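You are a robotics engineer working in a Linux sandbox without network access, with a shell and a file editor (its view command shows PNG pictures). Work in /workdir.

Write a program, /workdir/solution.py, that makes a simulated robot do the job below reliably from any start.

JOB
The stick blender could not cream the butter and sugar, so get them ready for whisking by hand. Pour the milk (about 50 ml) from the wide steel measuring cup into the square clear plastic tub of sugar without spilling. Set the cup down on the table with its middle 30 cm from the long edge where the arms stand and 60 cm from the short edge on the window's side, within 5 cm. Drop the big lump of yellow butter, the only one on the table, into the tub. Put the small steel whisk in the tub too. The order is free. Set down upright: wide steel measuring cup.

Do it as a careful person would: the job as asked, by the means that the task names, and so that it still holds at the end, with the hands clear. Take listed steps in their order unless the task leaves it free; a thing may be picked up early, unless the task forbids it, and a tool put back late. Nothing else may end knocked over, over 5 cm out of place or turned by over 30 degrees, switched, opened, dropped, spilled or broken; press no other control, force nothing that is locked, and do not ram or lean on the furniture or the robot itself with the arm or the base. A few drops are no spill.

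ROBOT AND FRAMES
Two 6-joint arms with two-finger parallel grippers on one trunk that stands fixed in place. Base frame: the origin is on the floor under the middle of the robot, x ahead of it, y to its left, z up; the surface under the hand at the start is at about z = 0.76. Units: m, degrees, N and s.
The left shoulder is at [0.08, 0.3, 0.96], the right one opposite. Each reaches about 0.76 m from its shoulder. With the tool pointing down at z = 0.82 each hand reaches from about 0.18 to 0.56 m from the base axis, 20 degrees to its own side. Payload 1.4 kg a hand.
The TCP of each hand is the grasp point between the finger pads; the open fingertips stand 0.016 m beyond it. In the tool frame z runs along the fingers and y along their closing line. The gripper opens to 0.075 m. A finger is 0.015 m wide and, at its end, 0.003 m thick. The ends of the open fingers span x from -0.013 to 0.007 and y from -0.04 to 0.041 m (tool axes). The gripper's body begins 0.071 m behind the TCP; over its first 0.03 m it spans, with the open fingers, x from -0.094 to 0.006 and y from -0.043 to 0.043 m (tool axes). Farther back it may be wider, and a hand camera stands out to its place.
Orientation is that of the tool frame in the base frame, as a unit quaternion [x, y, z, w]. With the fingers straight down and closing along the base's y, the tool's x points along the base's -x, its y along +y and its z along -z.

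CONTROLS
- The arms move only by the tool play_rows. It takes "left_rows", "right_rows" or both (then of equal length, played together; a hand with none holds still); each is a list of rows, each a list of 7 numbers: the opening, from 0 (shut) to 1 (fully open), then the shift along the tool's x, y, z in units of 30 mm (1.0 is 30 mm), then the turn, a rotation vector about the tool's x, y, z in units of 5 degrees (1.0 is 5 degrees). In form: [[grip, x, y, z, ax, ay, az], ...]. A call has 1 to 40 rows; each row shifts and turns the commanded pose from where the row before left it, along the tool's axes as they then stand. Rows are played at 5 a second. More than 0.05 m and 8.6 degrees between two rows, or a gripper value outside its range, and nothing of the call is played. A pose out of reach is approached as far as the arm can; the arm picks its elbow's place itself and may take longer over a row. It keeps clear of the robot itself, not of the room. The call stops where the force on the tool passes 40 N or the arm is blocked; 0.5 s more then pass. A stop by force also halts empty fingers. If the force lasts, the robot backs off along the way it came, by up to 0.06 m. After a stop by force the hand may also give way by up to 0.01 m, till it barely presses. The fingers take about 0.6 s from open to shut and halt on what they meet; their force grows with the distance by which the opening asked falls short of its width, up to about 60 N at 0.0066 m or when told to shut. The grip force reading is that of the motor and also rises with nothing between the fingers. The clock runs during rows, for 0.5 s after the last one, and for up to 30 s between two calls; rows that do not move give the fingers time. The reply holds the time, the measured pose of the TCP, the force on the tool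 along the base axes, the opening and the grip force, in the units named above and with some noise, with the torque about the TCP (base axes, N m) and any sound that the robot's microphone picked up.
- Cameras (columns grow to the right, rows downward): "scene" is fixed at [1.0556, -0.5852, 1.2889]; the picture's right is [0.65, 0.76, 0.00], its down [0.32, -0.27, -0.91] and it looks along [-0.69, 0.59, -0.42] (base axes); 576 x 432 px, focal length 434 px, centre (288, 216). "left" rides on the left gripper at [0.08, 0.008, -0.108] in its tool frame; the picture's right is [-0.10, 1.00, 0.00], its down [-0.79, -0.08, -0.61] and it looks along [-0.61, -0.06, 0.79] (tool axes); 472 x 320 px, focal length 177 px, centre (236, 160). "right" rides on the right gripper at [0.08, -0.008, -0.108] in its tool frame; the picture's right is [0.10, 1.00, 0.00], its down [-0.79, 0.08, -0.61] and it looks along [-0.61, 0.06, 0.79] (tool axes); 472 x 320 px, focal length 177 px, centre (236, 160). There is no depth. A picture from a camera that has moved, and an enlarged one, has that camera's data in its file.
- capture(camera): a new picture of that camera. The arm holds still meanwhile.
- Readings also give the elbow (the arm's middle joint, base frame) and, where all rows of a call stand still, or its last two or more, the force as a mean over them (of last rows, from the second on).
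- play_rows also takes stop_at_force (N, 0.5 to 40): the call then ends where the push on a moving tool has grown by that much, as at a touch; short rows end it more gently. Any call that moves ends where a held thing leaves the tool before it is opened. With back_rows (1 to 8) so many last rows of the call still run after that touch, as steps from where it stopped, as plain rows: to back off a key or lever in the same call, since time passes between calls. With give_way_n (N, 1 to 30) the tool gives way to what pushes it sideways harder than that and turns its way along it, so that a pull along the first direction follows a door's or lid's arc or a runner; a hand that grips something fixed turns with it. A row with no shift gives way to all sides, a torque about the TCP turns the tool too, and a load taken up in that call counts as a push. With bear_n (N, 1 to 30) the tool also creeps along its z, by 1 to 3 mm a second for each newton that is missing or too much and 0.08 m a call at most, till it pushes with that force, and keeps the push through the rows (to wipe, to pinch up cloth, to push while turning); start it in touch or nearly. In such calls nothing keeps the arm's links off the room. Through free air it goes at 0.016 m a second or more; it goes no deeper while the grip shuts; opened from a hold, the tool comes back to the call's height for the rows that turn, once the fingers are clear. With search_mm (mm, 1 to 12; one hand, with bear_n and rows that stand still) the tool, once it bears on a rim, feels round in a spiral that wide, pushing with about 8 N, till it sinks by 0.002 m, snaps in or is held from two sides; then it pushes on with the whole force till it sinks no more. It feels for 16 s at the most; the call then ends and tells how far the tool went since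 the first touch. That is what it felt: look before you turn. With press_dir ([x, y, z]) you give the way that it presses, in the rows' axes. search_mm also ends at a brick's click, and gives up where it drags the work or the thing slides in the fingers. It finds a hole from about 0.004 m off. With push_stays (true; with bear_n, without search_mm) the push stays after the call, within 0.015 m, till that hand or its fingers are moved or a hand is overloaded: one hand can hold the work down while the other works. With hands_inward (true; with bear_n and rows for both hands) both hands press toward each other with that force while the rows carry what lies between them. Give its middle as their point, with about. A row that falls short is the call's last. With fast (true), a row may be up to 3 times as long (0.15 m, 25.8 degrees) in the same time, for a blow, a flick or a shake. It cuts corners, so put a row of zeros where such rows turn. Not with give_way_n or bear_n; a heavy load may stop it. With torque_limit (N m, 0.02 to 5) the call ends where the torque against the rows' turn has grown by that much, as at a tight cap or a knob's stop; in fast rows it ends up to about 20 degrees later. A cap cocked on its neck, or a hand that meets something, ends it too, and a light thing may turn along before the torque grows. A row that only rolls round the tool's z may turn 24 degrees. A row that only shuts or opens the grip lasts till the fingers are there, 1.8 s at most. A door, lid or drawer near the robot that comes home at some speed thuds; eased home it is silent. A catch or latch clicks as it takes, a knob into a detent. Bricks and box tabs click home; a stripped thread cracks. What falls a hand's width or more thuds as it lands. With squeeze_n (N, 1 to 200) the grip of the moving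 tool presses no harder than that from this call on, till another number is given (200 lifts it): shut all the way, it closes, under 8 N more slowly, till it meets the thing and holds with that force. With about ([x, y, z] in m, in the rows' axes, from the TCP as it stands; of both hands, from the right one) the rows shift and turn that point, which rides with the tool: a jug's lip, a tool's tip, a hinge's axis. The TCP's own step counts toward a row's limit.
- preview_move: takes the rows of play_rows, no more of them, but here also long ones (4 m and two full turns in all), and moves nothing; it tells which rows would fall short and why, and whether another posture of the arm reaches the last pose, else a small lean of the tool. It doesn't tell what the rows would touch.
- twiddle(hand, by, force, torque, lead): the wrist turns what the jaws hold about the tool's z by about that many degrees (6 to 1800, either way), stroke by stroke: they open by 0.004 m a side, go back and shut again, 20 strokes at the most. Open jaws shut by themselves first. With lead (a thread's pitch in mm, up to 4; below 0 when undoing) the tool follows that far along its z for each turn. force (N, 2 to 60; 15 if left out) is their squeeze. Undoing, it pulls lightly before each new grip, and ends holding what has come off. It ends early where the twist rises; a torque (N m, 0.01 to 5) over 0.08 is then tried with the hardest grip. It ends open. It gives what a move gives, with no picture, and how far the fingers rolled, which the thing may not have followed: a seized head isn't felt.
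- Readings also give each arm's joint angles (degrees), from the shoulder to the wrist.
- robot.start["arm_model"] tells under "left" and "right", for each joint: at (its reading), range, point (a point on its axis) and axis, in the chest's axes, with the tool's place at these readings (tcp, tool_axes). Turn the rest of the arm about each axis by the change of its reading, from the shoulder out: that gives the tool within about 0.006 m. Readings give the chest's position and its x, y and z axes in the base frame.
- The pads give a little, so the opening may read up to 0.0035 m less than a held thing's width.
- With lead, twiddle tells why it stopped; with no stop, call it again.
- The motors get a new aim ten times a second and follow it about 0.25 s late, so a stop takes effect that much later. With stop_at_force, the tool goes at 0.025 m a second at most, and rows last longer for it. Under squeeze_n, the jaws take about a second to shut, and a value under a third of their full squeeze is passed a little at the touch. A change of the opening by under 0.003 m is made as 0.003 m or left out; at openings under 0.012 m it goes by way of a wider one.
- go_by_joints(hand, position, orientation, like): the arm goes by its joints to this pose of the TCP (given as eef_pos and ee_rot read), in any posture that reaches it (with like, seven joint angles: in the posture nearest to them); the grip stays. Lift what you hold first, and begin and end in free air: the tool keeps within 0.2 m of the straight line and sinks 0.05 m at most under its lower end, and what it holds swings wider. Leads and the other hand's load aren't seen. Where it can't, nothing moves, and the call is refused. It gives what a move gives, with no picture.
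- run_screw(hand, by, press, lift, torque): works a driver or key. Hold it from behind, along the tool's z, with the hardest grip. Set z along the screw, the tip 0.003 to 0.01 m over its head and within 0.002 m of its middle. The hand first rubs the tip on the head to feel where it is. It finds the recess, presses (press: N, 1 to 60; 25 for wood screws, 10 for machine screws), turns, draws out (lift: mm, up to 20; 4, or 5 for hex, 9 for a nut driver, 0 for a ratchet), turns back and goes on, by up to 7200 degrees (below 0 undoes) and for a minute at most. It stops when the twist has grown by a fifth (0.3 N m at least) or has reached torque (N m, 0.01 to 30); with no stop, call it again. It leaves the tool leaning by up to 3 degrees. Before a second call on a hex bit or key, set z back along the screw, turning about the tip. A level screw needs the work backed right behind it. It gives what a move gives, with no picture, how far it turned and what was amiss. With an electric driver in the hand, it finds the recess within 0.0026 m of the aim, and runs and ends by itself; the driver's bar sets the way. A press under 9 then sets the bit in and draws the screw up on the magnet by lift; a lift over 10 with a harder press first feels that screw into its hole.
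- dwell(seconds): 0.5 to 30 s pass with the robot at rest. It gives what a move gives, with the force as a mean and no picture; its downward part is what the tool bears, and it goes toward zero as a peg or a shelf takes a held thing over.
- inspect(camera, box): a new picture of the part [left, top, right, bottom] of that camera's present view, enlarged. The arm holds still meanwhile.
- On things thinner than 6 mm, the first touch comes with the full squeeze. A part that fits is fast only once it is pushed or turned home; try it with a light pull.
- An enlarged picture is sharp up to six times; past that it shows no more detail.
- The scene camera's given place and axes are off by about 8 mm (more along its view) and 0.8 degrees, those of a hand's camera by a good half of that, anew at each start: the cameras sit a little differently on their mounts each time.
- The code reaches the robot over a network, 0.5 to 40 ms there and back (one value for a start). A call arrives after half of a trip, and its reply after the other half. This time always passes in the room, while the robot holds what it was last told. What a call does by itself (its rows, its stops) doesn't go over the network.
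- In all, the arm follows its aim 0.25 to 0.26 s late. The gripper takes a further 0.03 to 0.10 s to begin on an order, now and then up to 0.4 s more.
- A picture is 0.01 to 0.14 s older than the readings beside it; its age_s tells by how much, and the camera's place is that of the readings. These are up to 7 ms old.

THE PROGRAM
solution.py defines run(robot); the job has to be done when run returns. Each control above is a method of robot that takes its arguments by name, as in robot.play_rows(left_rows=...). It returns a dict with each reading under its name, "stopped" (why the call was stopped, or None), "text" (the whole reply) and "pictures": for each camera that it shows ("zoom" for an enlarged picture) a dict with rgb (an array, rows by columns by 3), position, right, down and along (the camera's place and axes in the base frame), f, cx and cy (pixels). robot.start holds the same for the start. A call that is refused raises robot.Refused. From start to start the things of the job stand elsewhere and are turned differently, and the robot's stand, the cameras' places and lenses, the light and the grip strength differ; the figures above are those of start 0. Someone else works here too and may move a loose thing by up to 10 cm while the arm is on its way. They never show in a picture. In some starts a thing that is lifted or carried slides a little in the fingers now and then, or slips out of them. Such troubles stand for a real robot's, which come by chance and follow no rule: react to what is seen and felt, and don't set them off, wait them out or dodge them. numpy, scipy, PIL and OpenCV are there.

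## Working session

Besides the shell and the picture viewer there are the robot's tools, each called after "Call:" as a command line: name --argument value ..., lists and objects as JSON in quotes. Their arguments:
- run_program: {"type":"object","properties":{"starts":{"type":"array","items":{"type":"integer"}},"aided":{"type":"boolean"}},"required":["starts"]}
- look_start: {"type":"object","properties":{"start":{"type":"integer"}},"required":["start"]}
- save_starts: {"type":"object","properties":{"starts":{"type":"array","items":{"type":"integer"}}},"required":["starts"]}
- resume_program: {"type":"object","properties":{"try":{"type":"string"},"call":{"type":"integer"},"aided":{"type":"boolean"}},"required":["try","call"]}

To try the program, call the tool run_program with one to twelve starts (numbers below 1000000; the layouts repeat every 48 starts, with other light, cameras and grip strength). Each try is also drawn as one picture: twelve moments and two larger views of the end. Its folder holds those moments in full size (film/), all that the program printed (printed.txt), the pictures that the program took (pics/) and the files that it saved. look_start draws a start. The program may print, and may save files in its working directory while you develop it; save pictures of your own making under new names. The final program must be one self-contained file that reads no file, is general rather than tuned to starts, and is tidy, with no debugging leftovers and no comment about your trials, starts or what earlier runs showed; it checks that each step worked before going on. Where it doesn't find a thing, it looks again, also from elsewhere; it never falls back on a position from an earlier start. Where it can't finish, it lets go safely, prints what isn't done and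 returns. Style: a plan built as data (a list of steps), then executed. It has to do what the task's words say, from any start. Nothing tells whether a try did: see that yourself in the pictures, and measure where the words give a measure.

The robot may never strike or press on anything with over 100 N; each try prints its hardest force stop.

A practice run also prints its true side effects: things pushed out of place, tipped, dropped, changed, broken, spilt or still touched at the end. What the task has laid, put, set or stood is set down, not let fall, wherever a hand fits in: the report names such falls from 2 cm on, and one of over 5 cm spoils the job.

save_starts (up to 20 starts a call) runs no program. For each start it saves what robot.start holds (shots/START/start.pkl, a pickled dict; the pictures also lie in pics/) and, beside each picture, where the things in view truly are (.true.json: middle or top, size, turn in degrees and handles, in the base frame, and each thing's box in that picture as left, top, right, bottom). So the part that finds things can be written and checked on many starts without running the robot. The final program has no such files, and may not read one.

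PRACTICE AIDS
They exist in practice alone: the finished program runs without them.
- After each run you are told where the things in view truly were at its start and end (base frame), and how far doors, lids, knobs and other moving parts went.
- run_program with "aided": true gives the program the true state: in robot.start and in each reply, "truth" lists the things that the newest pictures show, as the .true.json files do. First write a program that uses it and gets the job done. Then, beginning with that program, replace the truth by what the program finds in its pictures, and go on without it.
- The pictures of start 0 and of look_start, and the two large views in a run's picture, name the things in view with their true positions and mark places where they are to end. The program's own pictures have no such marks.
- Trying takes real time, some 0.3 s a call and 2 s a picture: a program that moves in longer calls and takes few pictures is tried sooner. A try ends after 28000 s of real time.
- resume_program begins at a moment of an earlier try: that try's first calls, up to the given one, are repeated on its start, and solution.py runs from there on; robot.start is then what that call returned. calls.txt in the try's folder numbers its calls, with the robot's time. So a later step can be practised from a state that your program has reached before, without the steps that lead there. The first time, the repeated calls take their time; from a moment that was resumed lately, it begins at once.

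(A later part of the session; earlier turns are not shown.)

```bash
cd /workdir && cat src/c_planning.py src/d_motion.py
```

```text
# ---------------------------------------------------------------- planning
# Poses are rated by their ease: 1 where joints and surroundings leave plenty of room,
# 0 where they leave none.

AMPLE_DEGREES, AMPLE_ROOM, ENOUGH = 20.0, 0.03, 0.2
SIGHT = {"butter": ((0, 0, 0.025), 0.25, 13), "cup": ((0.01, 0, 0.04), 0.26, 10), "whisk": ((0, 0, 0.012), 0.29, 20)}
PARK = {side: shift(0.31, 0.38 * OUTWARD[side], 1.05) @ pointing(-38 * OUTWARD[side], 44) for side in SIDES}

LIFT = {"butter": 0.045, "cup": 0.033, "whisk": 0.045}

Hold = namedtuple("Hold", "pose liking opening serves")
Grip = namedtuple("Grip", "side hold relay")


class Room:
    """What stands on the table, and how much room it leaves to the arms."""

    def __init__(self):
        self.things = {}
        self.clutter = None
        self.edge = None
        self.goal = None
        self.butter_in_tub = None
        self.parked = {side: arm_balls(side, joints_for(side, PARK[side])[0], FULL_OPENING) for side in SIDES}

    def distance(self, points, skip=()):
        """From points to the nearest thing other than the table top."""
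        nearest = np.hypot(np.maximum(0, points[..., 0] - 0.17), np.maximum(0, points[..., 2] - 0.9))
        if self.clutter is not None:
            nearest = np.minimum(nearest, self.clutter.distance(points))
        for name, pose in self.things.items():
            if name in skip:
                continue
            if name == "tub":
                nearest = np.minimum(nearest, tub_distance(pose, points))
                continue
            close = np.linalg.norm(points - place_of(pose), axis=-1) < 0.22
            offsets = points[close][:, None] - apply(pose, BALLS[name][:, :3])
            apart = (np.sqrt(np.einsum("ijk,ijk->ij", offsets, offsets)) - BALLS[name][:, 3]).min(-1)
            nearest[close] = np.minimum(nearest[close], apart)
        return nearest

    def clearance(self, side, joints, opening, skip=(), load=None, lifted=False):
        """The room round an arm in postures (n, 6); load holds a carried thing's balls in the tool frame."""
        centres, radii = arm_balls(side, joints, opening)
        over_table = centres[..., 2] - TABLE - radii + 0.008
        room = over_table[:, 0 if lifted else 4:].min(-1)
        if load is not None:
            carried = apply(arm_frames(side, joints)[-1], load[:, :3])
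            room = np.minimum(room, (self.distance(carried, skip) - load[:, 3]).min(-1) + 0.008)
            if lifted:
                room = np.minimum(room, (carried[..., 2] - TABLE - load[:, 3]).min(-1) + 0.008)
        others, sizes = self.parked[OTHER[side]]
        to_other = np.linalg.norm(centres[:, -12:, None] - others[-12:], axis=-1) - sizes[-12:] - radii[-12:, None]
        return np.minimum.reduce([room, (self.distance(centres, skip) - radii).min(-1), to_other.min((1, 2)) - 0.02])

    def ease(self, side, tools, opening, skip=(), load=None):
        joints, spare = joints_for(side, tools.reshape(-1, 4, 4))
        ease = np.minimum(spare / AMPLE_DEGREES, 1.0)
        usable = np.flatnonzero(ease > 0)
        for first in range(0, len(usable), 2000):
            chunk = usable[first:first + 2000]
            ease[chunk] = np.minimum(ease[chunk], self.clearance(side, joints[chunk], opening, skip, load) / AMPLE_ROOM)
        return ease.reshape(tools.shape[:-2])

    def way_ease(self, side, ways, opening, skip=(), load=None):
        """The least ease along each way (..., poses, 4, 4); a jump of the joints rules a way out."""
        joints, spare = joints_for(side, ways)
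        ease = np.minimum(spare.min(-1) / AMPLE_DEGREES, 1.0)
        ease[np.abs(np.diff(joints, axis=-2)).max((-1, -2)) > 90] = -1.0
        usable = ease > 0
        ease[usable] = self.ease(side, ways[usable], opening, skip, load).min(-1)
        return ease


def load_of(name, hold):
    """The balls of a held thing in the tool frame."""
    return np.c_[apply(inverse(hold), BALLS[name][:, :3]), BALLS[name][:, 3]]


def holds_for(name):
    """The ways to hold a thing."""
    def family(poses, liking, opening, serves=True):
        return [Hold(pose, like, opening, serves) for pose, like in zip(poses, liking)]

    if name == "cup":
        lean, flip = mesh([-45, -30, -15, 0, 15, 30, 45, 52, 58, 64], [0, 180])
        poses = shift(*(SLEEVE_FOOT + SLEEVE_TOP) / 2) @ pointing(180, lean) @ turn("z", flip) @ shift(0.006, 0, 0.004)
        liking, natural = 1 - np.abs(lean - 45) / 250, (lean > 0) & (flip == 0)
        holds = family(poses[natural], liking[natural], 0.05) + family(poses[~natural], liking[~natural], 0.05, False)
        azimuth, lean = mesh([-40, -20, 0, 20, 40, 145, 160, 180, 200, 215], [0, 15, 28, 40])
        poses = shift(z=0.024) @ pointing(azimuth, lean) @ shift(x=0.005)
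        hand, handle = hand_balls(FULL_OPENING), BALLS["cup"][-4:]
        apart = np.linalg.norm(apply(poses, hand[:, :3])[:, :, None] - handle[:, :3], axis=-1)
        clear = (apart - hand[:, 3:] - handle[:, 3]).min((1, 2)) > 0.006
        return holds + family(poses[clear], 0.55 - lean[clear] / 400, FULL_OPENING, False)
    if name == "whisk":
        lean, flip, roll = mesh([-40, -30, -20, -10, 0, 10, 20, 30, 40], [0, 180], [-24, -12, 0, 12, 24])
        poses = shift(-0.07, 0, 0.011) @ turn("x", roll) @ pointing(0, lean) @ turn("z", flip) @ shift(0.003, 0, -0.006)
        liking = 1 - np.abs(lean) / 400 - np.abs(roll) / 100
        plain = lean % 20 == 0
        return family(poses, liking, 0.045) + family(shift(0.04, 0, 0.003) @ poses[plain], liking[plain] - 0.4, 0.045, False)
    azimuth, lean, roll = mesh(np.arange(0, 360, 90), [-30, -15, 0, 15, 30, 40], [-15, 0, 15])
    poses = shift(z=0.024) @ turn("z", azimuth) @ turn("x", roll) @ pointing(0, lean) @ shift(x=0.005)
    liking, broad = 1 - np.abs(lean) / 200 - np.abs(roll) / 100, azimuth % 180 == 0
    return family(poses[broad], liking[broad], 0.066) + family(poses[~broad], liking[~broad] - 0.3, FULL_OPENING)


def look_pose(name, thing, hold):
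    """The tool, turned as for the grasp, where its camera has the thing in clear view."""
    point, distance, angle = SIGHT[name]
    in_tool = apply(inverse(hold), [point])[0]
    wanted = CAMERA_IN_TOOL + distance * turn("y", -angle)[:3, 2]
    return thing @ hold @ shift(*(in_tool - wanted))


def vantage(room, side, point, nearest):
    """A tool pose from which the hand's camera looks down on a point, or None."""
    heading = np.degrees(np.arctan2(*(point - arm_base(side))[1::-1]))
    swing, lean, distance = mesh([-40, -20, 0, 20, 40], np.arange(-10, 60, 10), nearest + np.array([0, 0.04, 0.09, 0.16]))
    in_tool = CAMERA_IN_TOOL + distance[:, None] * turn("y", -12)[:3, 2]
    tools = shift(*point) @ pointing(heading + swing, lean) @ shift(*-in_tool.T)
    ease = room.ease(side, tools, FULL_OPENING)
    best = np.argmax(np.minimum(ease, 0.6) - lean / 200 - 2 * distance - np.abs(swing) / 1000)
    return tools[best] if ease[best] > ENOUGH else None


def grasp_ease(room, side, name, things, hold):
    """The ease of looking at, grasping and lifting a thing at each of its poses."""
    grasp, look = things @ hold.pose, look_pose(name, things, hold.pose)
    ways = np.stack([look, grasp @ shift(z=-0.04), grasp, shift(z=0.06) @ grasp], -3)
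    return room.way_ease(side, ways, hold.opening, skip=[name])


def pour_poses(tub, handle, lip, tilt):
    """The cup, tilted over the tub's middle at the rim's point that lies `lip` round from the handle."""
    clear = TUB_HEIGHT + 0.04 + 0.8 * CUP_HEIGHT * np.maximum(np.cos(np.radians(tilt)), 0)
    return (shift(*place_of(tub)) @ turn("z", handle + lip) @ shift(-0.012, 0, clear) @ turn("y", tilt)
            @ shift(-CUP_RADIUS, 0, -CUP_HEIGHT) @ turn("z", -lip))


FULL_TILT, POUR_RISE = 115.0, 0.015


def best_pour(room, side, hold):
    """(ease, handle azimuth, lip angle) of the easiest pour."""
    handle, lip = mesh(np.arange(0, 360, 8), [-130, -115, -100, -85, 85, 100, 115, 130])
    ways = pour_poses(room.things["tub"], handle[:, None], lip[:, None], np.linspace(0, FULL_TILT, 7)) @ hold
    ways = np.concatenate([shift(z=POUR_RISE) @ ways[:, :1], ways], 1)
    ease = room.way_ease(side, ways, 0.014, skip=["cup"])
    best = np.argmax(ease + joints_for(side, ways)[1].min(-1) / 400)
    return ease[best], handle[best], lip[best]


def best_stand(room, side, hold):
    """(ease, pose) for the cup at its goal, giving way a little to anything that stands there."""
    yaw, dx, dy = mesh(np.arange(0, 360, 10), [-0.02, 0, 0.02], [-0.02, 0, 0.02])
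    stands = on_table(room.goal[0] + dx, room.goal[1] + dy, yaw) @ shift(x=-0.01)
    tools = stands @ hold
    ways = np.stack([shift(z=0.1) @ tools, tools, tools @ shift(z=-0.06)], -3)
    ease = room.way_ease(side, ways, 0.05, skip=["cup"], load=load_of("cup", hold))
    best = np.argmax(np.minimum(ease, 0.5) - 10 * np.hypot(dx, dy) + joints_for(side, ways)[1].min(-1) / 400)
    return ease[best], stands[best]


def best_drop(room, side, hold):
    """(ease, tool pose) for letting the butter go in the tub's mouth."""
    tub = room.things["tub"]
    heading = np.degrees(np.arctan2(*(place_of(tub) - arm_base(side))[1::-1]))
    azimuth, lean, height = mesh(heading + np.array([-20, 0, 20]), np.arange(20, 90, 10), [0.025, 0.04, 0.055])
    middle = apply(inverse(hold), [(0, 0, 0.026)])[0]
    tools = shift(*place_of(tub)) @ shift(z=TUB_HEIGHT + height) @ pointing(azimuth, lean) @ shift(*-middle)
    ways = np.stack([shift(z=0.04) @ tools, tools], -3)
    ease = room.way_ease(side, ways, 0.055, skip=["butter"])
    best = np.argmax(np.minimum(ease, 0.8) - 4 * height - lean / 1000 - np.abs(azimuth - heading) / 1000)
    return ease[best], tools[best]


WHISK_RISE = 0.148


def best_insertion(room, side, hold):
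    """(ease, tool pose) for the whisk with its wires on the sugar and its handle leaning to the rim."""
    tub = room.things["tub"]
    azimuth, lean, spin = mesh(np.arange(0, 360, 15), [14, 22, 28], np.arange(0, 360, 15))
    bulbs = shift(*place_of(tub)) @ turn("z", azimuth) @ shift(0.018, 0, 0.012 + 0.023)
    tools = bulbs @ turn("y", 90 - lean) @ turn("x", spin) @ turn("y", 4.4) @ shift(*-WHISK_BULB) @ hold
    ways = np.stack([shift(z=WHISK_RISE) @ tools, tools, tools @ shift(z=-0.04)], -3)
    ease = room.way_ease(side, ways, 0.035, skip=["whisk"])
    merit = ease - np.abs(lean - 22) / 100
    if room.butter_in_tub is not None:
        merit += 8 * np.linalg.norm(place_of(bulbs)[:, :2] - room.butter_in_tub[:2], axis=-1) * (ease > ENOUGH)
    best = np.argmax(merit + joints_for(side, ways)[1].min(-1) / 400)
    return ease[best], tools[best]


USES = {"pour": best_pour, "stand": best_stand, "drop": best_drop, "insert": best_insertion}


def use_ease(room, use, side, hold):
    return USES[use](room, side, hold)[0] if use else 1.0


def stands_free(room, name, poses):
    """Whether a thing at each of the poses leaves room for fingers round it, and is well on the table."""
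    balls = BALLS[name]
    centres = apply(poses, balls[:, :3])
    apart = (room.distance(centres, skip=[name]) - balls[:, 3]).min(-1)
    return (apart > 0.04) & ((centres[..., 0] - balls[:, 3]).min(-1) > room.edge + 0.03)


def free_spots(room, name, here):
    """Poses on the near part of the table where a thing can be set down to be grasped anew."""
    x, y, yaw = mesh(room.edge + np.array([0.08, 0.14, 0.2, 0.26]), np.arange(-0.36, 0.37, 0.08), np.arange(0, 360, 30))
    spots = np.concatenate([on_table(x, y, yaw), here @ turn("z", np.arange(30, 360, 30))])
    return spots[stands_free(room, name, spots)]


def plan_grip(room, name, use, enough):
    """Which hand takes a thing how, or None; relay is where to set it down first if no hold serves the use."""
    options = [(side, hold) for side in SIDES for hold in holds_for(name)]
    here = room.things[name]
    liking = np.array([hold.liking for _, hold in options])
    now = np.array([grasp_ease(room, side, name, here[None], hold)[0] for side, hold in options])
    serves = np.array([use_ease(room, use, side, hold.pose) if hold.serves and (ease > 0 or hold.liking > 0.89) else -1.0
                       for ease, (side, hold) in zip(now, options)])

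    def merit(ease):
        return np.where(ease > enough, np.minimum(ease, 0.7), ease - 3)

    direct = merit(np.minimum(now, serves)) + liking
    best = np.argmax(direct)
    firsts, finals = np.flatnonzero(now > enough), np.flatnonzero(serves > 1.5 * enough)
    if min(now[best], serves[best]) < 1.5 * enough and len(firsts) and len(finals):
        spots = free_spots(room, name, here)
        there = {k: grasp_ease(room, options[k][0], name, spots, options[k][1]) for k in {*firsts, *finals}}
        worth = np.max([merit(np.minimum(there[k], serves[k])) + liking[k] for k in finals], 0)
        handy = np.hypot(spots[:, 0, 3] - room.edge - 0.12, np.abs(spots[:, 1, 3]) - 0.15)
        worth = np.where(worth > 0, worth + 1, -5 * handy)
        worth -= 0.6 * np.linalg.norm(place_of(spots) - place_of(here), axis=-1)
        worth -= np.abs(wrap(yaw_of(spots) - yaw_of(here))) / 1500
        relays = np.array([merit(np.minimum(now[k], there[k])) + liking[k] + worth for k in firsts])
        for k, spot in zip(*np.unravel_index(np.argsort(-relays.ravel())[:60], relays.shape)):
            side, hold = options[firsts[k]]
            if (relays[k, spot] > (2 if direct[best] > 0 else 0)
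                    and best_level_way(room, name, side, hold.pose, here, spots[spot])[0] > 0.75 * enough):
                return Grip(side, hold, spots[spot])
    return Grip(*options[best], None) if direct[best] > 0 else None


def joint_way(side, start, end):
    """Tool poses on the way on which all joints turn evenly."""
    first, last = joints_for(side, start)[0], joints_for(side, end)[0]
    count = int(np.abs(last - first).max() / 4) + 2
    return arm_frames(side, np.linspace(first, last, count))[-1]


def free_way(room, side, start, end, opening, load=None):
    """A way of the tool from start to end that keeps clear of everything."""
    def rated(stops):
        way = np.concatenate([joint_way(side, a, b) for a, b in zip(stops, stops[1:])])
        clear = room.clearance(side, joints_for(side, way)[0], opening, load=load, lifted=True)
        travelled = np.r_[0, np.cumsum(np.linalg.norm(np.diff(place_of(way), axis=0), axis=-1))]
        wanted = np.minimum(0.035, np.minimum(clear[0] + travelled / 6, clear[-1] + (travelled[-1] - travelled) / 6))
        return np.maximum(wanted - clear - 0.002, 0).max(), travelled[-1], way

    lack, _, way = rated([start, end])
    if lack == 0:
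        return way

    def eased(pose):
        joints = joints_for(side, pose)[0]
        poses = [pose, shift(z=0.06) @ pose, pose @ shift(z=-0.06)]
        poses += [arm_frames(side, joints - [0, rise, 0, 0, 0, 0])[-1] for rise in (12, 28)]
        return [p for p in poses if p is pose or joints_for(side, p)[1] > 2]

    ways = [rated([start, a, b, end]) for a in eased(start) for b in eased(end)]
    ways += [rated([start, a, PARK[side], b, end]) for a in eased(start)[::2] for b in eased(end)[::2]]
    lack, _, way = min(ways, key=lambda w: 100 * w[0] + w[1])
    if lack > 0.02:
        raise Trouble("no clear way for the hand")
    return way


def best_level_way(room, name, side, hold, start, end):
    """(ease, way of the tool) on which a held thing keeps upright: up, across round the arm's base, down."""
    def polar(pose):
        x, y, _ = place_of(pose) - arm_base(side)
        return np.array([np.hypot(x, y), np.degrees(np.arctan2(y, x)), yaw_of(pose), pose[2, 3]])

    first, last = polar(start), polar(end)
    heights = TABLE + np.array([LIFT[name], 0.07, 0.12, TUB_HEIGHT + 0.03])
    leave, arrive, pull, extra = (v[:, None] for v in mesh(
        np.unique(np.maximum(heights, first[3])), np.unique(np.maximum(heights, last[3])), [0, 0.05, 0.1], [0, -360, 360]))
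    t = np.linspace(0, 1, 25)
    radius = first[0] + t * (last[0] - first[0]) - pull * np.sin(np.pi * t)
    angle = first[1] + t * (last[1] - first[1])
    yaw = first[2] + t * (wrap(last[2] - first[2]) + extra)
    top = np.maximum(leave, arrive)
    height = top - (top - leave) * np.maximum(0, 1 - 2 * t) - (top - arrive) * np.maximum(0, 2 * t - 1)
    across = shift(*arm_base(side)[:2], height) @ turn("z", angle) @ shift(x=radius) @ turn("z", yaw - angle)
    ease = room.way_ease(side, across @ hold, 0.02, [name], load_of(name, hold))
    best = np.argmax(np.minimum(ease, 0.7) - (top + (leave + arrive) / 4 + pull + np.abs(extra) / 1000)[:, 0])
    return ease[best], np.concatenate([across[best], [end]]) @ hold


# ---------------------------------------------------------------- moving

Pace = namedtuple("Pace", "step angle")
BRISK, STEADY, GENTLE, CREEP = Pace(0.04, 7.0), Pace(0.025, 5.0), Pace(0.014, 3.5), Pace(0.006, 2.0)


class Hand:
    """One arm with its gripper: what it was told (aim) and what it reads (tool, width, push from below)."""

    def __init__(self, robot, side):
        self.robot, self.side = robot, side
        self.read(robot.start)
        self.aim = self.tool
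        self.opening = FULL_OPENING

    def read(self, reply):
        self.tool = shift(*reply[f"{self.side}_eef_pos"])
        self.tool[:3, :3] = Rotation.from_quat(reply[f"{self.side}_ee_rot"]).as_matrix()
        self.width, self.joints = reply[f"{self.side}_width"], reply[f"{self.side}_joint angles"]
        self.push = reply[f"{self.side}_contact_force"][2]

    def play(self, poses, **options):
        """Plays one row for each pose; returns why the call fell short, or None."""
        rows = []
        for pose in poses:
            step = inverse(self.aim) @ pose
            spin = Rotation.from_matrix(step[:3, :3]).as_rotvec(degrees=True)
            rows.append([float(v) for v in (self.opening / FULL_OPENING, *place_of(step) / 0.03, *spin / 5)])
            self.aim = pose
        try:
            reply = self.robot.play_rows(**{f"{self.side}_rows": rows}, **options)
        except self.robot.Refused as refusal:
            self.rest()
            return str(refusal)
        self.read(reply)
        problem = reply["stopped"] or next((key for key in reply if "out of reach" in key), None)
        if reply["stopped"] and "force" in problem:
            self.aim = self.tool
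        elif problem:
            self.rest()
        return problem

    def rest(self):
        """Makes the pose at which the tool stands its commanded pose."""
        self.aim = self.tool
        orientation = Rotation.from_matrix(self.tool[:3, :3]).as_quat().tolist()
        with suppress(self.robot.Refused):
            self.read(self.robot.go_by_joints(hand=self.side, position=place_of(self.tool).tolist(),
                                              orientation=orientation, like=list(self.joints)))

    def follow(self, way, pace, **options):
        """Goes through the poses, starting and stopping softly; returns why it fell short, or None."""
        way = [self.aim, *way]
        lengths = [max(d / pace.step, a / pace.angle) + 1e-9 for d, a in map(gap, way, way[1:])]
        marks = np.r_[0, np.cumsum(lengths)]
        calls = int(marks[-1] / 35) + 1
        share = marks[-1] / calls
        count = int(share) + 3
        speeds = np.minimum(np.minimum(np.arange(1, count + 1), np.arange(count, 0, -1)) / 3, 1)
        for call in range(calls):
            at = np.interp(share * (call + np.cumsum(speeds) / speeds.sum()), marks, np.arange(len(way)))
            legs = np.minimum(at.astype(int), len(way) - 2)
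            problem = self.play([between(way[k], way[k + 1], [t - k])[0] for k, t in zip(legs, at)], **options)
            if problem:
                return problem
        return None

    def move(self, way, pace, **options):
        problem = self.follow(way, pace, **options)
        if problem:
            raise Trouble(f"the {self.side} hand stopped: {problem}")

    def settle(self, target, within=0.002, **options):
        """Makes up for the soft joints' lag."""
        for _ in range(2):
            miss = place_of(target) - place_of(self.tool)
            if not within < np.linalg.norm(miss) < 0.025:
                return
            self.move([shift(*miss) @ self.aim], CREEP, **options)

    def touch_down(self, lowest):
        """Sinks step by step till the tool bears on something or has come down to a height, and eases off."""
        free_lag, free_push = np.clip(self.tool[2, 3] - self.aim[2, 3], -0.005, 0.005), self.push
        extra = 0.0
        while (extra < 0.008 and self.push < free_push + 8
               and self.tool[2, 3] > lowest + 0.002 and self.aim[2, 3] > lowest - 0.02):
            if self.play([shift(z=-0.003) @ self.aim, shift(z=-0.007) @ self.aim], stop_at_force=15):
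                return
            extra = self.tool[2, 3] - self.aim[2, 3] - free_lag
        if extra > 0.004:
            self.play([shift(z=extra - 0.001) @ self.aim])

    def set_fingers(self, opening, **options):
        self.opening = opening
        self.play([self.aim] * 2, **options)
```

```bash
cd /workdir && sed -n 1,290p src/e_job.py
```

```text
# ---------------------------------------------------------------- the job

GOAL_FROM_CORNER = np.array([0.30, -0.60])
SQUEEZE = {"butter": 6, "cup": 55, "whisk": 55}
GRIP_WIDTHS = {"butter": (0.022, 0.068), "cup": (0.008, 0.066), "whisk": (0.008, 0.024)}
ANYWHERE = on_table(0.5, 0.0), 0.7

# Where a hand looks from: x, y to its own side, z, azimuth to its own side, lean.
LOOKOUTS = [(0.28, 0.2, 1.0, 0, 4), (0.44, 0.16, 1.07, -10, 24)]
WINDOW_LOOKOUT = shift(0.36, 0.52, 1.05) @ pointing(25, 20)
OTHER_LOOKOUTS = [(0.33, 0.06, 1.02, -35, 14), (0.48, 0.33, 1.02, -35, 30), (0.36, 0.42, 1.0, 10, 8)]

Held = namedtuple("Held", "name hand pose opening")


def lookouts(side, table):
    sign = OUTWARD[side]
    return [shift(x, sign * y, z) @ pointing(sign * azimuth, lean) for x, y, z, azimuth, lean in table] + [PARK[side]]


def consensus(sightings, doubted):
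    """The pose on which most cameras agree, from (camera, sighting) pairs."""
    cameras = np.array([camera for camera, _ in sightings])
    poses = np.array([grounded(seen) for _, seen in sightings])
    ranges = np.array([np.linalg.norm(seen.eye - place_of(seen.pose)) for _, seen in sightings])
    merits = np.array([seen.score - 0.8 * seen.look.least for _, seen in sightings])
    for place in doubted:
        merits[np.linalg.norm(place_of(poses) - place, axis=-1) < 0.04] /= 5
    agree = np.linalg.norm(place_of(poses)[:, None] - place_of(poses), axis=-1) < 0.08
    group = agree[np.argmax(agree @ merits)]
    weights = group * merits / np.where(cameras == "scene", 0.4, ranges) ** 2
    weights /= np.sqrt((1.0 * group) @ (cameras[:, None] == cameras)).clip(1)
    return on_table(*np.average(place_of(poses), 0, weights)[:2], yaw_of(poses[np.argmax(group * merits / ranges)]))


class Job:
    def __init__(self, robot):
        self.robot = robot
        self.hands = {side: Hand(robot, side) for side in SIDES}
        self.eyes = Eyes(robot, self.hands)
        self.room = Room()
        self.held = None
        self.tub_seen = {}
        self.doubted = {name: [] for name in LOOKS}
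        self.dry_sugar = None
        self.poured = False

    # ---- getting about

    def go(self, hand, tool):
        load = load_of(self.held.name, self.held.pose) if self.held and self.held.hand is hand else None
        if max(gap(hand.aim, tool)) > 1e-3:
            way = free_way(self.room, hand.side, hand.aim, tool, max(hand.width, hand.opening), load=load)
            hand.move(way, BRISK if load is None else STEADY)

    def carry_level(self, end):
        name, hand, pose, _ = self.held
        ease, way = best_level_way(self.room, name, hand.side, pose, hand.aim @ inverse(pose), end)
        if ease <= -0.1:
            raise Trouble(f"no level way for the {name}")
        hand.move(way, GENTLE)

    def park(self, *sides):
        for side in sides or SIDES:
            if not (self.held and self.held.hand.side == side):
                self.go(self.hands[side], PARK[side])

    def look_down_on(self, side, point, distance):
        """A picture of a point from above, or None where the hand can't get there."""
        tool = vantage(self.room, side, point, distance)
        if tool is None:
            return None
        self.park(OTHER[side])
        self.go(self.hands[side], tool)
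        return self.eyes.view(side)

    # ---- finding

    def find(self, names):
        """Looks for things from several places, and from more while one is missing; returns the hands' views."""
        sightings, views = {name: [] for name in names}, []

        def look_for_all(camera):
            view = self.eyes.view(camera)
            for name in names:
                seen = self.eyes.sight(camera, view, name, *ANYWHERE)
                if seen and not self.lies_in_tub(name, seen, sightings.get("tub")):
                    sightings[name].append((camera, seen))
            return view

        for table in (LOOKOUTS, OTHER_LOOKOUTS):
            for side in sorted(SIDES, key=lambda side: -gap(self.hands[side].aim, PARK[side])[0]):
                for tool in lookouts(side, table):
                    self.go(self.hands[side], tool)
                    views.append(look_for_all(side))
            look_for_all("scene")
            if all(len(found) > 1 for found in sightings.values()):
                break
        for name, found in sightings.items():
            if found:
                self.room.things[name] = consensus(found, self.doubted[name])
        return views

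    def lies_in_tub(self, name, seen, tub_sightings):
        """Whether a sighting falls where the tub is, whose walls look much like steel."""
        tub = consensus(tub_sightings, []) if tub_sightings else self.room.things.get("tub")
        return name != "tub" and tub is not None and gap(tub, grounded(seen))[0] < 0.05

    def survey(self):
        room, views = self.room, self.find(list(LOOKS))
        if "tub" not in room.things:
            raise Trouble("the tub was not found")
        for camera in ("scene", *SIDES):
            seen = self.eyes.sight(camera, self.eyes.view(camera), "tub", room.things["tub"], 0.055)
            if seen and (camera == "scene" or seen.score > 0.65):
                self.tub_seen[camera] = seen
        self.go(self.hands["left"], WINDOW_LOOKOUT)
        views.append(self.eyes.view("left"))
        backs = [table_edge(view, (0.42, view.eye[1]), (-1, 0), 0.3, 0.4) for view in views]
        backs = [back for back in backs if back is not None]
        side = table_edge(views[-1], (0.5, 0.5), (0, 1), 0.45, 0.35)
        if not backs or side is None:
            raise Trouble("the table's edges were not found")
        room.edge = -np.median(backs)
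        room.clutter = Clutter(views, room)
        room.goal = np.array([room.edge, side]) + GOAL_FROM_CORNER

    def measure_corner(self):
        """Takes the table's corner again from close by, where the camera's aim matters least."""
        x, y = self.room.goal - GOAL_FROM_CORNER
        view = self.look_down_on("left", np.array([x + 0.02, y - 0.02, TABLE]), 0.19)
        if view:
            back = table_edge(view, (x + 0.05, y - 0.1), (-1, 0), 0.1, 0.16)
            side = table_edge(view, (x + 0.12, y - 0.05), (0, 1), 0.1, 0.2)
            self.room.goal = np.array([x if back is None else (x - back) / 2, y if side is None else side]) + GOAL_FROM_CORNER

    def watchers(self):
        """The cameras that stand where they stood when they first saw the tub."""
        return [camera for camera in self.tub_seen if camera == "scene" or gap(self.hands[camera].aim, PARK[camera])[0] < 1e-3]

    def follow_tub(self):
        """Keeps the tub's pose up to date; returns whether it has moved."""
        for camera in self.watchers():
            known, view = self.tub_seen[camera], self.eyes.view(camera)
            before = grounded(known)
            stayed = max([fit.score for fit in search(view, known.look, before, 0.007, 8, 1)
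                          if gap(grounded(fit), before)[0] < 0.018], default=0)
            if stayed > 0.85 * known.score:
                return False
            seen = self.eyes.sight(camera, view, "tub", before, 0.14)
            if seen and seen.score > max(stayed + 0.05, 0.62 * known.score if camera == "scene" else 0.65):
                step = place_of(grounded(seen)) - place_of(before)
                if np.linalg.norm(step) < 0.018:
                    return False
                self.move_tub(step, yaw_of(seen.pose) - yaw_of(before))
                return True
        return False

    def move_tub(self, step, angle):
        def moved(pose):
            return shift(*step) @ pose @ turn("z", angle)

        self.room.things["tub"] = moved(self.room.things["tub"])
        self.tub_seen = {camera: seen._replace(pose=moved(grounded(seen))) for camera, seen in self.tub_seen.items()}
        self.room.butter_in_tub = None

    def require_tub_in_place(self):
        if self.follow_tub():
            raise Trouble("the tub has been moved")

    def views_of_tub(self):
        """For each camera that has it in sight, an enlarged picture of the tub and its place there."""
        self.follow_tub()
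        views = {}
        for camera in self.watchers():
            known = self.tub_seen[camera]
            view = self.eyes.enlarge(camera, self.eyes.view(camera), place_of(known.pose) + [0, 0, 0.11], 0.15)
            fits = search(view, known.look, known.pose, 0.007, 8, 1)
            if fits and fits[0].score > 0.6 * known.score:
                views[camera] = view, place_of(fits[0].pose)
        return views

    # ---- taking and setting down

    def take(self, name, use):
        """Ends with the thing held in a way that serves its use."""
        checked = None
        for _ in range(8):
            if self.held:
                side, pose = self.held.hand.side, self.held.pose
                if self.held.name == name and use_ease(self.room, use, side, pose) > ENOUGH / 4:
                    return
                self.put_aside()
            if name not in self.room.things:
                self.find([name])
            if name not in self.room.things:
                raise Trouble(f"the {name} was not found")
            grip = plan_grip(self.room, name, use, ENOUGH) or plan_grip(self.room, name, use, ENOUGH / 4)
            if grip is None:
                self.make_room(name)
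                continue
            hand = self.hands[grip.side]
            self.park(OTHER[grip.side])
            seen = self.look_at(hand, name, grip.hold)
            if seen is None:
                continue
            thing = self.close_in(hand, name, grip.hold, seen, checked is not None and gap(checked, seen.pose)[0] < 0.01)
            checked = seen.pose
            if thing is not None and self.grasp(hand, name, grip.hold, thing):
                if grip.relay is None:
                    return
                self.set_down(grip.relay)
        raise Trouble(f"the {name} could not be taken")

    def make_room(self, name):
        """Moves the whisk off if it lies in the way of a thing's grasp."""
        whisk = self.room.things.get("whisk")
        if name == "whisk" or whisk is None or stands_free(self.room, "whisk", whisk):
            raise Trouble(f"no hand can take the {name} where it is")
        self.take("whisk", None)
        self.put_aside()

    def look_at(self, hand, name, hold):
        """Sights a thing with the hand turned as for the grasp; None if the grasp has to be planned anew."""
        hand.opening = hold.opening
        for _ in range(3):
            expected = self.room.things[name]
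            self.go(hand, look_pose(name, expected, hold.pose))
            seen = self.eyes.sight(hand.side, self.eyes.view(hand.side), name, expected, 0.17)
            if seen is None:
                self.doubted[name].append(place_of(self.room.things.pop(name)))
                return None
            if not self.can_grasp(hand, name, hold, seen.pose):
                return None
            distance, angle = gap(expected, self.room.things[name])
            if distance < 0.03 and angle < 15:
                return seen
        return None

    def can_grasp(self, hand, name, hold, thing):
        """Notes where a thing has been seen; returns whether the hold can be had there."""
        self.room.things[name] = lying(thing)
        return grasp_ease(self.room, hand.side, name, lying(thing)[None], hold)[0] > 0

    def close_in(self, hand, name, hold, seen, trusted):
        """Sights the thing again from just before the grasp; returns its pose, or None if it has gone."""
        start, thing = hand.aim, grounded(seen) if name == "whisk" else seen.pose
        near = thing @ hold.pose @ shift(z=-0.045)
        hand.move([near], STEADY)
        hand.settle(near)
        view = self.eyes.view(hand.side)
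        fit = next(iter(search(view, seen.look, thing, 0.015, 6, 3)), seen._replace(score=0))
        rivals = [rival.score for rival in search(view, seen.look, thing, 0.13) if gap(rival.pose, fit.pose)[0] > 0.03]
        stayed = fit.score > max(0.65 * seen.score, max(rivals, default=0) - 0.03) and gap(fit.pose, thing)[0] < 0.03
        if stayed:
            thing = grounded(fit) if name == "whisk" else fit.pose
        if trusted or stayed and self.can_grasp(hand, name, hold, thing):
            return thing
        hand.move([start], STEADY)
        return None

    def grasp(self, hand, name, hold, thing):
        """Grasps and lifts a thing; returns whether it is in the hand."""
        tool, feel = thing @ hold.pose, 0.012 * (name == "whisk")
        hand.move([tool @ shift(z=-0.035)], GENTLE)
        hand.settle(tool @ shift(z=-0.035))
        lag = shift(*(place_of(hand.aim) - place_of(hand.tool)))
        if not hand.follow([shift(z=feel / 2) @ lag @ tool], CREEP, stop_at_force=15):
            if feel:
                hand.touch_down(tool[2, 3] - feel)
            else:
                with suppress(Trouble):
                    hand.settle(tool, within=0.004, stop_at_force=15)
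        hand.set_fingers(0, squeeze_n=SQUEEZE[name])
        least, most = GRIP_WIDTHS[name]
        if least < hand.width < most and gap(hand.tool, tool)[0] < 0.025:
            low = hand.tool
            self.held = Held(name, hand, inverse(lying(thing)) @ low, hold.opening)
            if not hand.follow([shift(z=LIFT[name]) @ low], CREEP) and hand.width > least:
                del self.room.things[name]
                return True
            if hand.width > least:
                hand.touch_down(low[2, 3])
        self.let_go(hand, hold.opening)
        return False

    def let_go(self, hand, opening, back=0.07):
        hand.set_fingers(opening)
```

```bash
cd /workdir && sed -n 290,530p src/e_job.py
```

```text
        hand.set_fingers(opening)
        self.held = None
        hand.follow([hand.aim @ shift(z=-back)], GENTLE)

    def lower(self, tool, doubt):
        """Lowers the held thing till it bears, which is due at a tool pose, give or take the doubt."""
        name, hand = self.held[:2]
        lag = place_of(hand.aim) - place_of(hand.tool)
        hand.move([shift(lag[0], lag[1], doubt) @ tool], CREEP)
        hand.touch_down(tool[2, 3] - 0.015)
        if hand.width < GRIP_WIDTHS[name][0]:
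            raise Trouble(f"the {name} slipped out")

    def set_down(self, spot):
        name, hand, pose, opening = self.held
        above = shift(z=LIFT[name] - 0.008) @ spot
        if name == "cup" or is_level(hand.aim @ inverse(pose)):
            self.carry_level(above)
        else:
            self.go(hand, above @ pose)
        hand.settle(above @ pose, within=0.004)
        self.lower(spot @ pose, 0.008)
        self.room.things[name] = spot
        self.let_go(hand, opening)

    def put_aside(self):
        """Sets the held thing down on the nearest free spot."""
        name, hand, pose, opening = self.held
        now = hand.aim @ inverse(pose)
        spots = free_spots(self.room, name, lying(now))
        ease = grasp_ease(self.room, hand.side, name, spots, Hold(pose, 1, opening, False))
        effort = np.linalg.norm(place_of(spots) - place_of(now), axis=-1) + np.abs(wrap(yaw_of(spots) - yaw_of(now))) / 1000
        for spot in spots[[k for k in np.argsort(effort - np.minimum(ease, 0.6)) if ease[k] > 0][:40]]:
            if not is_level(now) or best_level_way(self.room, name, hand.side, pose, now, spot)[0] > ENOUGH / 4:
                return self.set_down(spot)
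        raise Trouble(f"there is no room to set the {name} down")

    def recover(self):
        """After a mishap: if the held thing is gone, the hand opens and the thing is looked for anew."""
        if self.held:
            name, hand = self.held[:2]
            hand.set_fingers(0)
            if hand.width < GRIP_WIDTHS[name][0]:
                hand.set_fingers(self.held.opening)
                self.held = None
                hand.follow([shift(z=0.05) @ hand.aim], GENTLE)

    # ---- at the tub

    def choose(self, use):
        self.follow_tub()
        ease, *choice = USES[use](self.room, self.held.hand.side, self.held.pose)
        if ease <= 0:
            raise Trouble(f"the {self.held.name} can't be brought to the tub in this hold")
        return choice

    def drop_butter(self):
        hand = self.held.hand
        tool, = self.choose("drop")
        self.go(hand, shift(z=0.04) @ tool)
        self.require_tub_in_place()
        hand.move([tool], GENTLE)
        hand.settle(tool, within=0.004)
        self.require_tub_in_place()
        hand.set_fingers(min(hand.width + 0.025, FULL_OPENING))
        self.held = None
        hand.move([shift(z=0.04) @ tool], GENTLE)
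        self.park()

    def pour_milk(self):
        _, hand, pose, _ = self.held
        handle, lip = self.choose("pour")
        self.dry_sugar = self.dry_sugar or self.sugar_whiteness()

        def tilted(tilt):
            return pour_poses(self.room.things["tub"], handle, lip, tilt) @ pose

        above = shift(z=POUR_RISE) @ tilted(0) @ inverse(pose)
        self.carry_level(above)
        self.require_tub_in_place()
        hand.move([tilted(0)], GENTLE)
        hand.settle(tilted(0), within=0.004)
        self.require_tub_in_place()
        tilt = 0
        try:
            for further in (15, 50, 85, FULL_TILT):
                lag = shift(*(place_of(hand.aim) - place_of(tilted(tilt))))
                hand.move(lag @ tilted(np.linspace(tilt, further, 8)), CREEP)
                tilt = further
                hand.settle(tilted(tilt), within=0.008)
            self.robot.dwell(seconds=3)
            self.poured = True
        finally:
            hand.follow([*tilted(np.linspace(tilt, 0, 20)), above @ pose], STEADY)

    def stand_cup(self):
        ease, spot = best_stand(self.room, self.held.hand.side, self.held.pose)
        if ease <= 0:
            raise Trouble("the cup can't be brought to its place in this hold")
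        self.set_down(spot)

    def insert_whisk(self):
        _, hand, pose, _ = self.held
        tool, = self.choose("insert")
        above = shift(z=WHISK_RISE) @ tool
        self.go(hand, above)
        hand.settle(above, within=0.004)
        self.require_tub_in_place()
        try:
            hand.move([shift(z=0.06) @ tool], GENTLE)
            hand.settle(shift(z=0.06) @ tool, within=0.004)
            self.require_tub_in_place()
            self.lower(tool, 0.035)
        except Trouble:
            hand.follow([above], GENTLE)
            raise
        self.let_go(hand, 0.04, 0.035)
        hand.follow([shift(z=0.05) @ hand.aim, above], GENTLE)
        self.room.things["whisk in the tub"] = self.room.things["tub"]
        self.park()

    # ---- checks

    def knows_the_table(self):
        return self.room.goal is not None and bool(self.tub_seen)

    def butter_is_in_tub(self):
        """Whether the cameras agree on a yellow spot low in the tub."""
        x, y, z = mesh(np.arange(-0.03, 0.031, 0.005), np.arange(-0.03, 0.031, 0.005), [0.035, 0.045])
        spots = np.c_[x, y, z]
        shown = [view.at(view.cue("yellow", 2), place + spots) for view, place in self.views_of_tub().values()]
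        if not shown:
            return False
        evidence = np.mean(shown, 0)
        if evidence.max() < 0.6:
            return False
        self.room.butter_in_tub = place_of(self.room.things["tub"]) + np.average(spots, 0, evidence ** 6)
        return True

    def sugar_whiteness(self):
        """For each camera, how bright the sugar is beside the table round the tub."""
        sugar = np.concatenate([rounded_square(0.04, z, 40)[0] for z in (0.006, 0.012, 0.02)])
        table = rounded_square(0.08, 0, 80)[0]
        return {camera: np.percentile(view.at(view.rgb[..., 1], place + sugar), 60)
                / (np.median(view.at(view.rgb[..., 1], place + table)) + 1)
                for camera, (view, place) in self.views_of_tub().items()}

    def milk_is_in_tub(self):
        """Milk turns the sugar white."""
        if not self.poured:
            return False
        now = self.sugar_whiteness()
        return any(now[camera] > 1.08 * dry for camera, dry in self.dry_sugar.items() if camera in now)

    def cup_is_at_goal(self):
        if self.held and self.held.name == "cup":
            return False
        goal = on_table(*self.room.goal)
        for side in SIDES:
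            view = self.look_down_on(side, place_of(goal) + [0, 0, CUP_HEIGHT], 0.26)
            seen = view and self.eyes.sight(side, view, "cup", goal, 0.15)
            if seen:
                cup = self.room.things["cup"] = lying(seen.pose)
                return gap(cup @ shift(x=0.01), goal)[0] < 0.04
        return False

    def whisk_is_in_tub(self):
        """Whether the cameras agree on a whisk that stands in the tub and leans on its rim."""
        x, y, z, azimuth, lean = mesh(*[np.arange(-0.024, 0.025, 0.008)] * 2, [0.04, 0.06, 0.08],
                                      np.arange(0, 360, 10), np.arange(10, 46, 5))
        poses = shift(x, y, z) @ turn("z", azimuth) @ turn("y", 94.4 - lean) @ shift(*-WHISK_BULB)
        scores = [agreement(view, LEANING_WHISK, shift(*place) @ poses, 0.003) for view, place in self.views_of_tub().values()]
        if scores and np.mean(scores, 0).max() > LEANING_WHISK.least:
            return True
        self.room.things.pop("whisk in the tub", None)
        return False

    def hands_are_clear(self):
        return self.held is None and all(gap(hand.tool, PARK[side])[0] < 0.05 for side, hand in self.hands.items())

    def clear_hands(self):
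        if self.held:
            self.put_aside()
        self.park()


# ---------------------------------------------------------------- the plan

Step = namedtuple("Step", "what actions check vital", defaults=[False])
PLAN = [
    Step("find the things and the table's edges",
         [(Job.survey,), (Job.measure_corner,)], Job.knows_the_table, vital=True),
    Step("drop the butter into the tub",
         [(Job.take, "butter", "drop"), (Job.drop_butter,)], Job.butter_is_in_tub),
    Step("pour the milk into the tub",
         [(Job.take, "cup", "pour"), (Job.pour_milk,)], Job.milk_is_in_tub),
    Step("set the cup down at its place",
         [(Job.take, "cup", "stand"), (Job.stand_cup,)], Job.cup_is_at_goal),
    Step("put the whisk into the tub",
         [(Job.take, "whisk", "insert"), (Job.insert_whisk,)], Job.whisk_is_in_tub),
    Step("take the hands clear",
         [(Job.clear_hands,)], Job.hands_are_clear),
]
ATTEMPTS = 4


def carry_out(job, step):
    """Does a step till its check holds; returns whether it does."""
    for _ in range(ATTEMPTS):
        try:
            try:
                for action, *arguments in step.actions:
                    action(job, *arguments)
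            except Trouble as trouble:
                print(f"{step.what}: {trouble}")
                job.recover()
                if job.held:
                    continue
                job.park()
            if step.check(job):
                return True
        except Trouble as trouble:
            print(f"{step.what}: {trouble}")
    return False


def run(robot):
    job, undone = Job(robot), []
    for index, step in enumerate(PLAN):
        if not carry_out(job, step):
            undone += PLAN[index:] if step.vital else [step]
            if step.vital:
                break
    for step in undone:
        print(f"Not done: {step.what}")
    if not undone:
        print("All done.")
```

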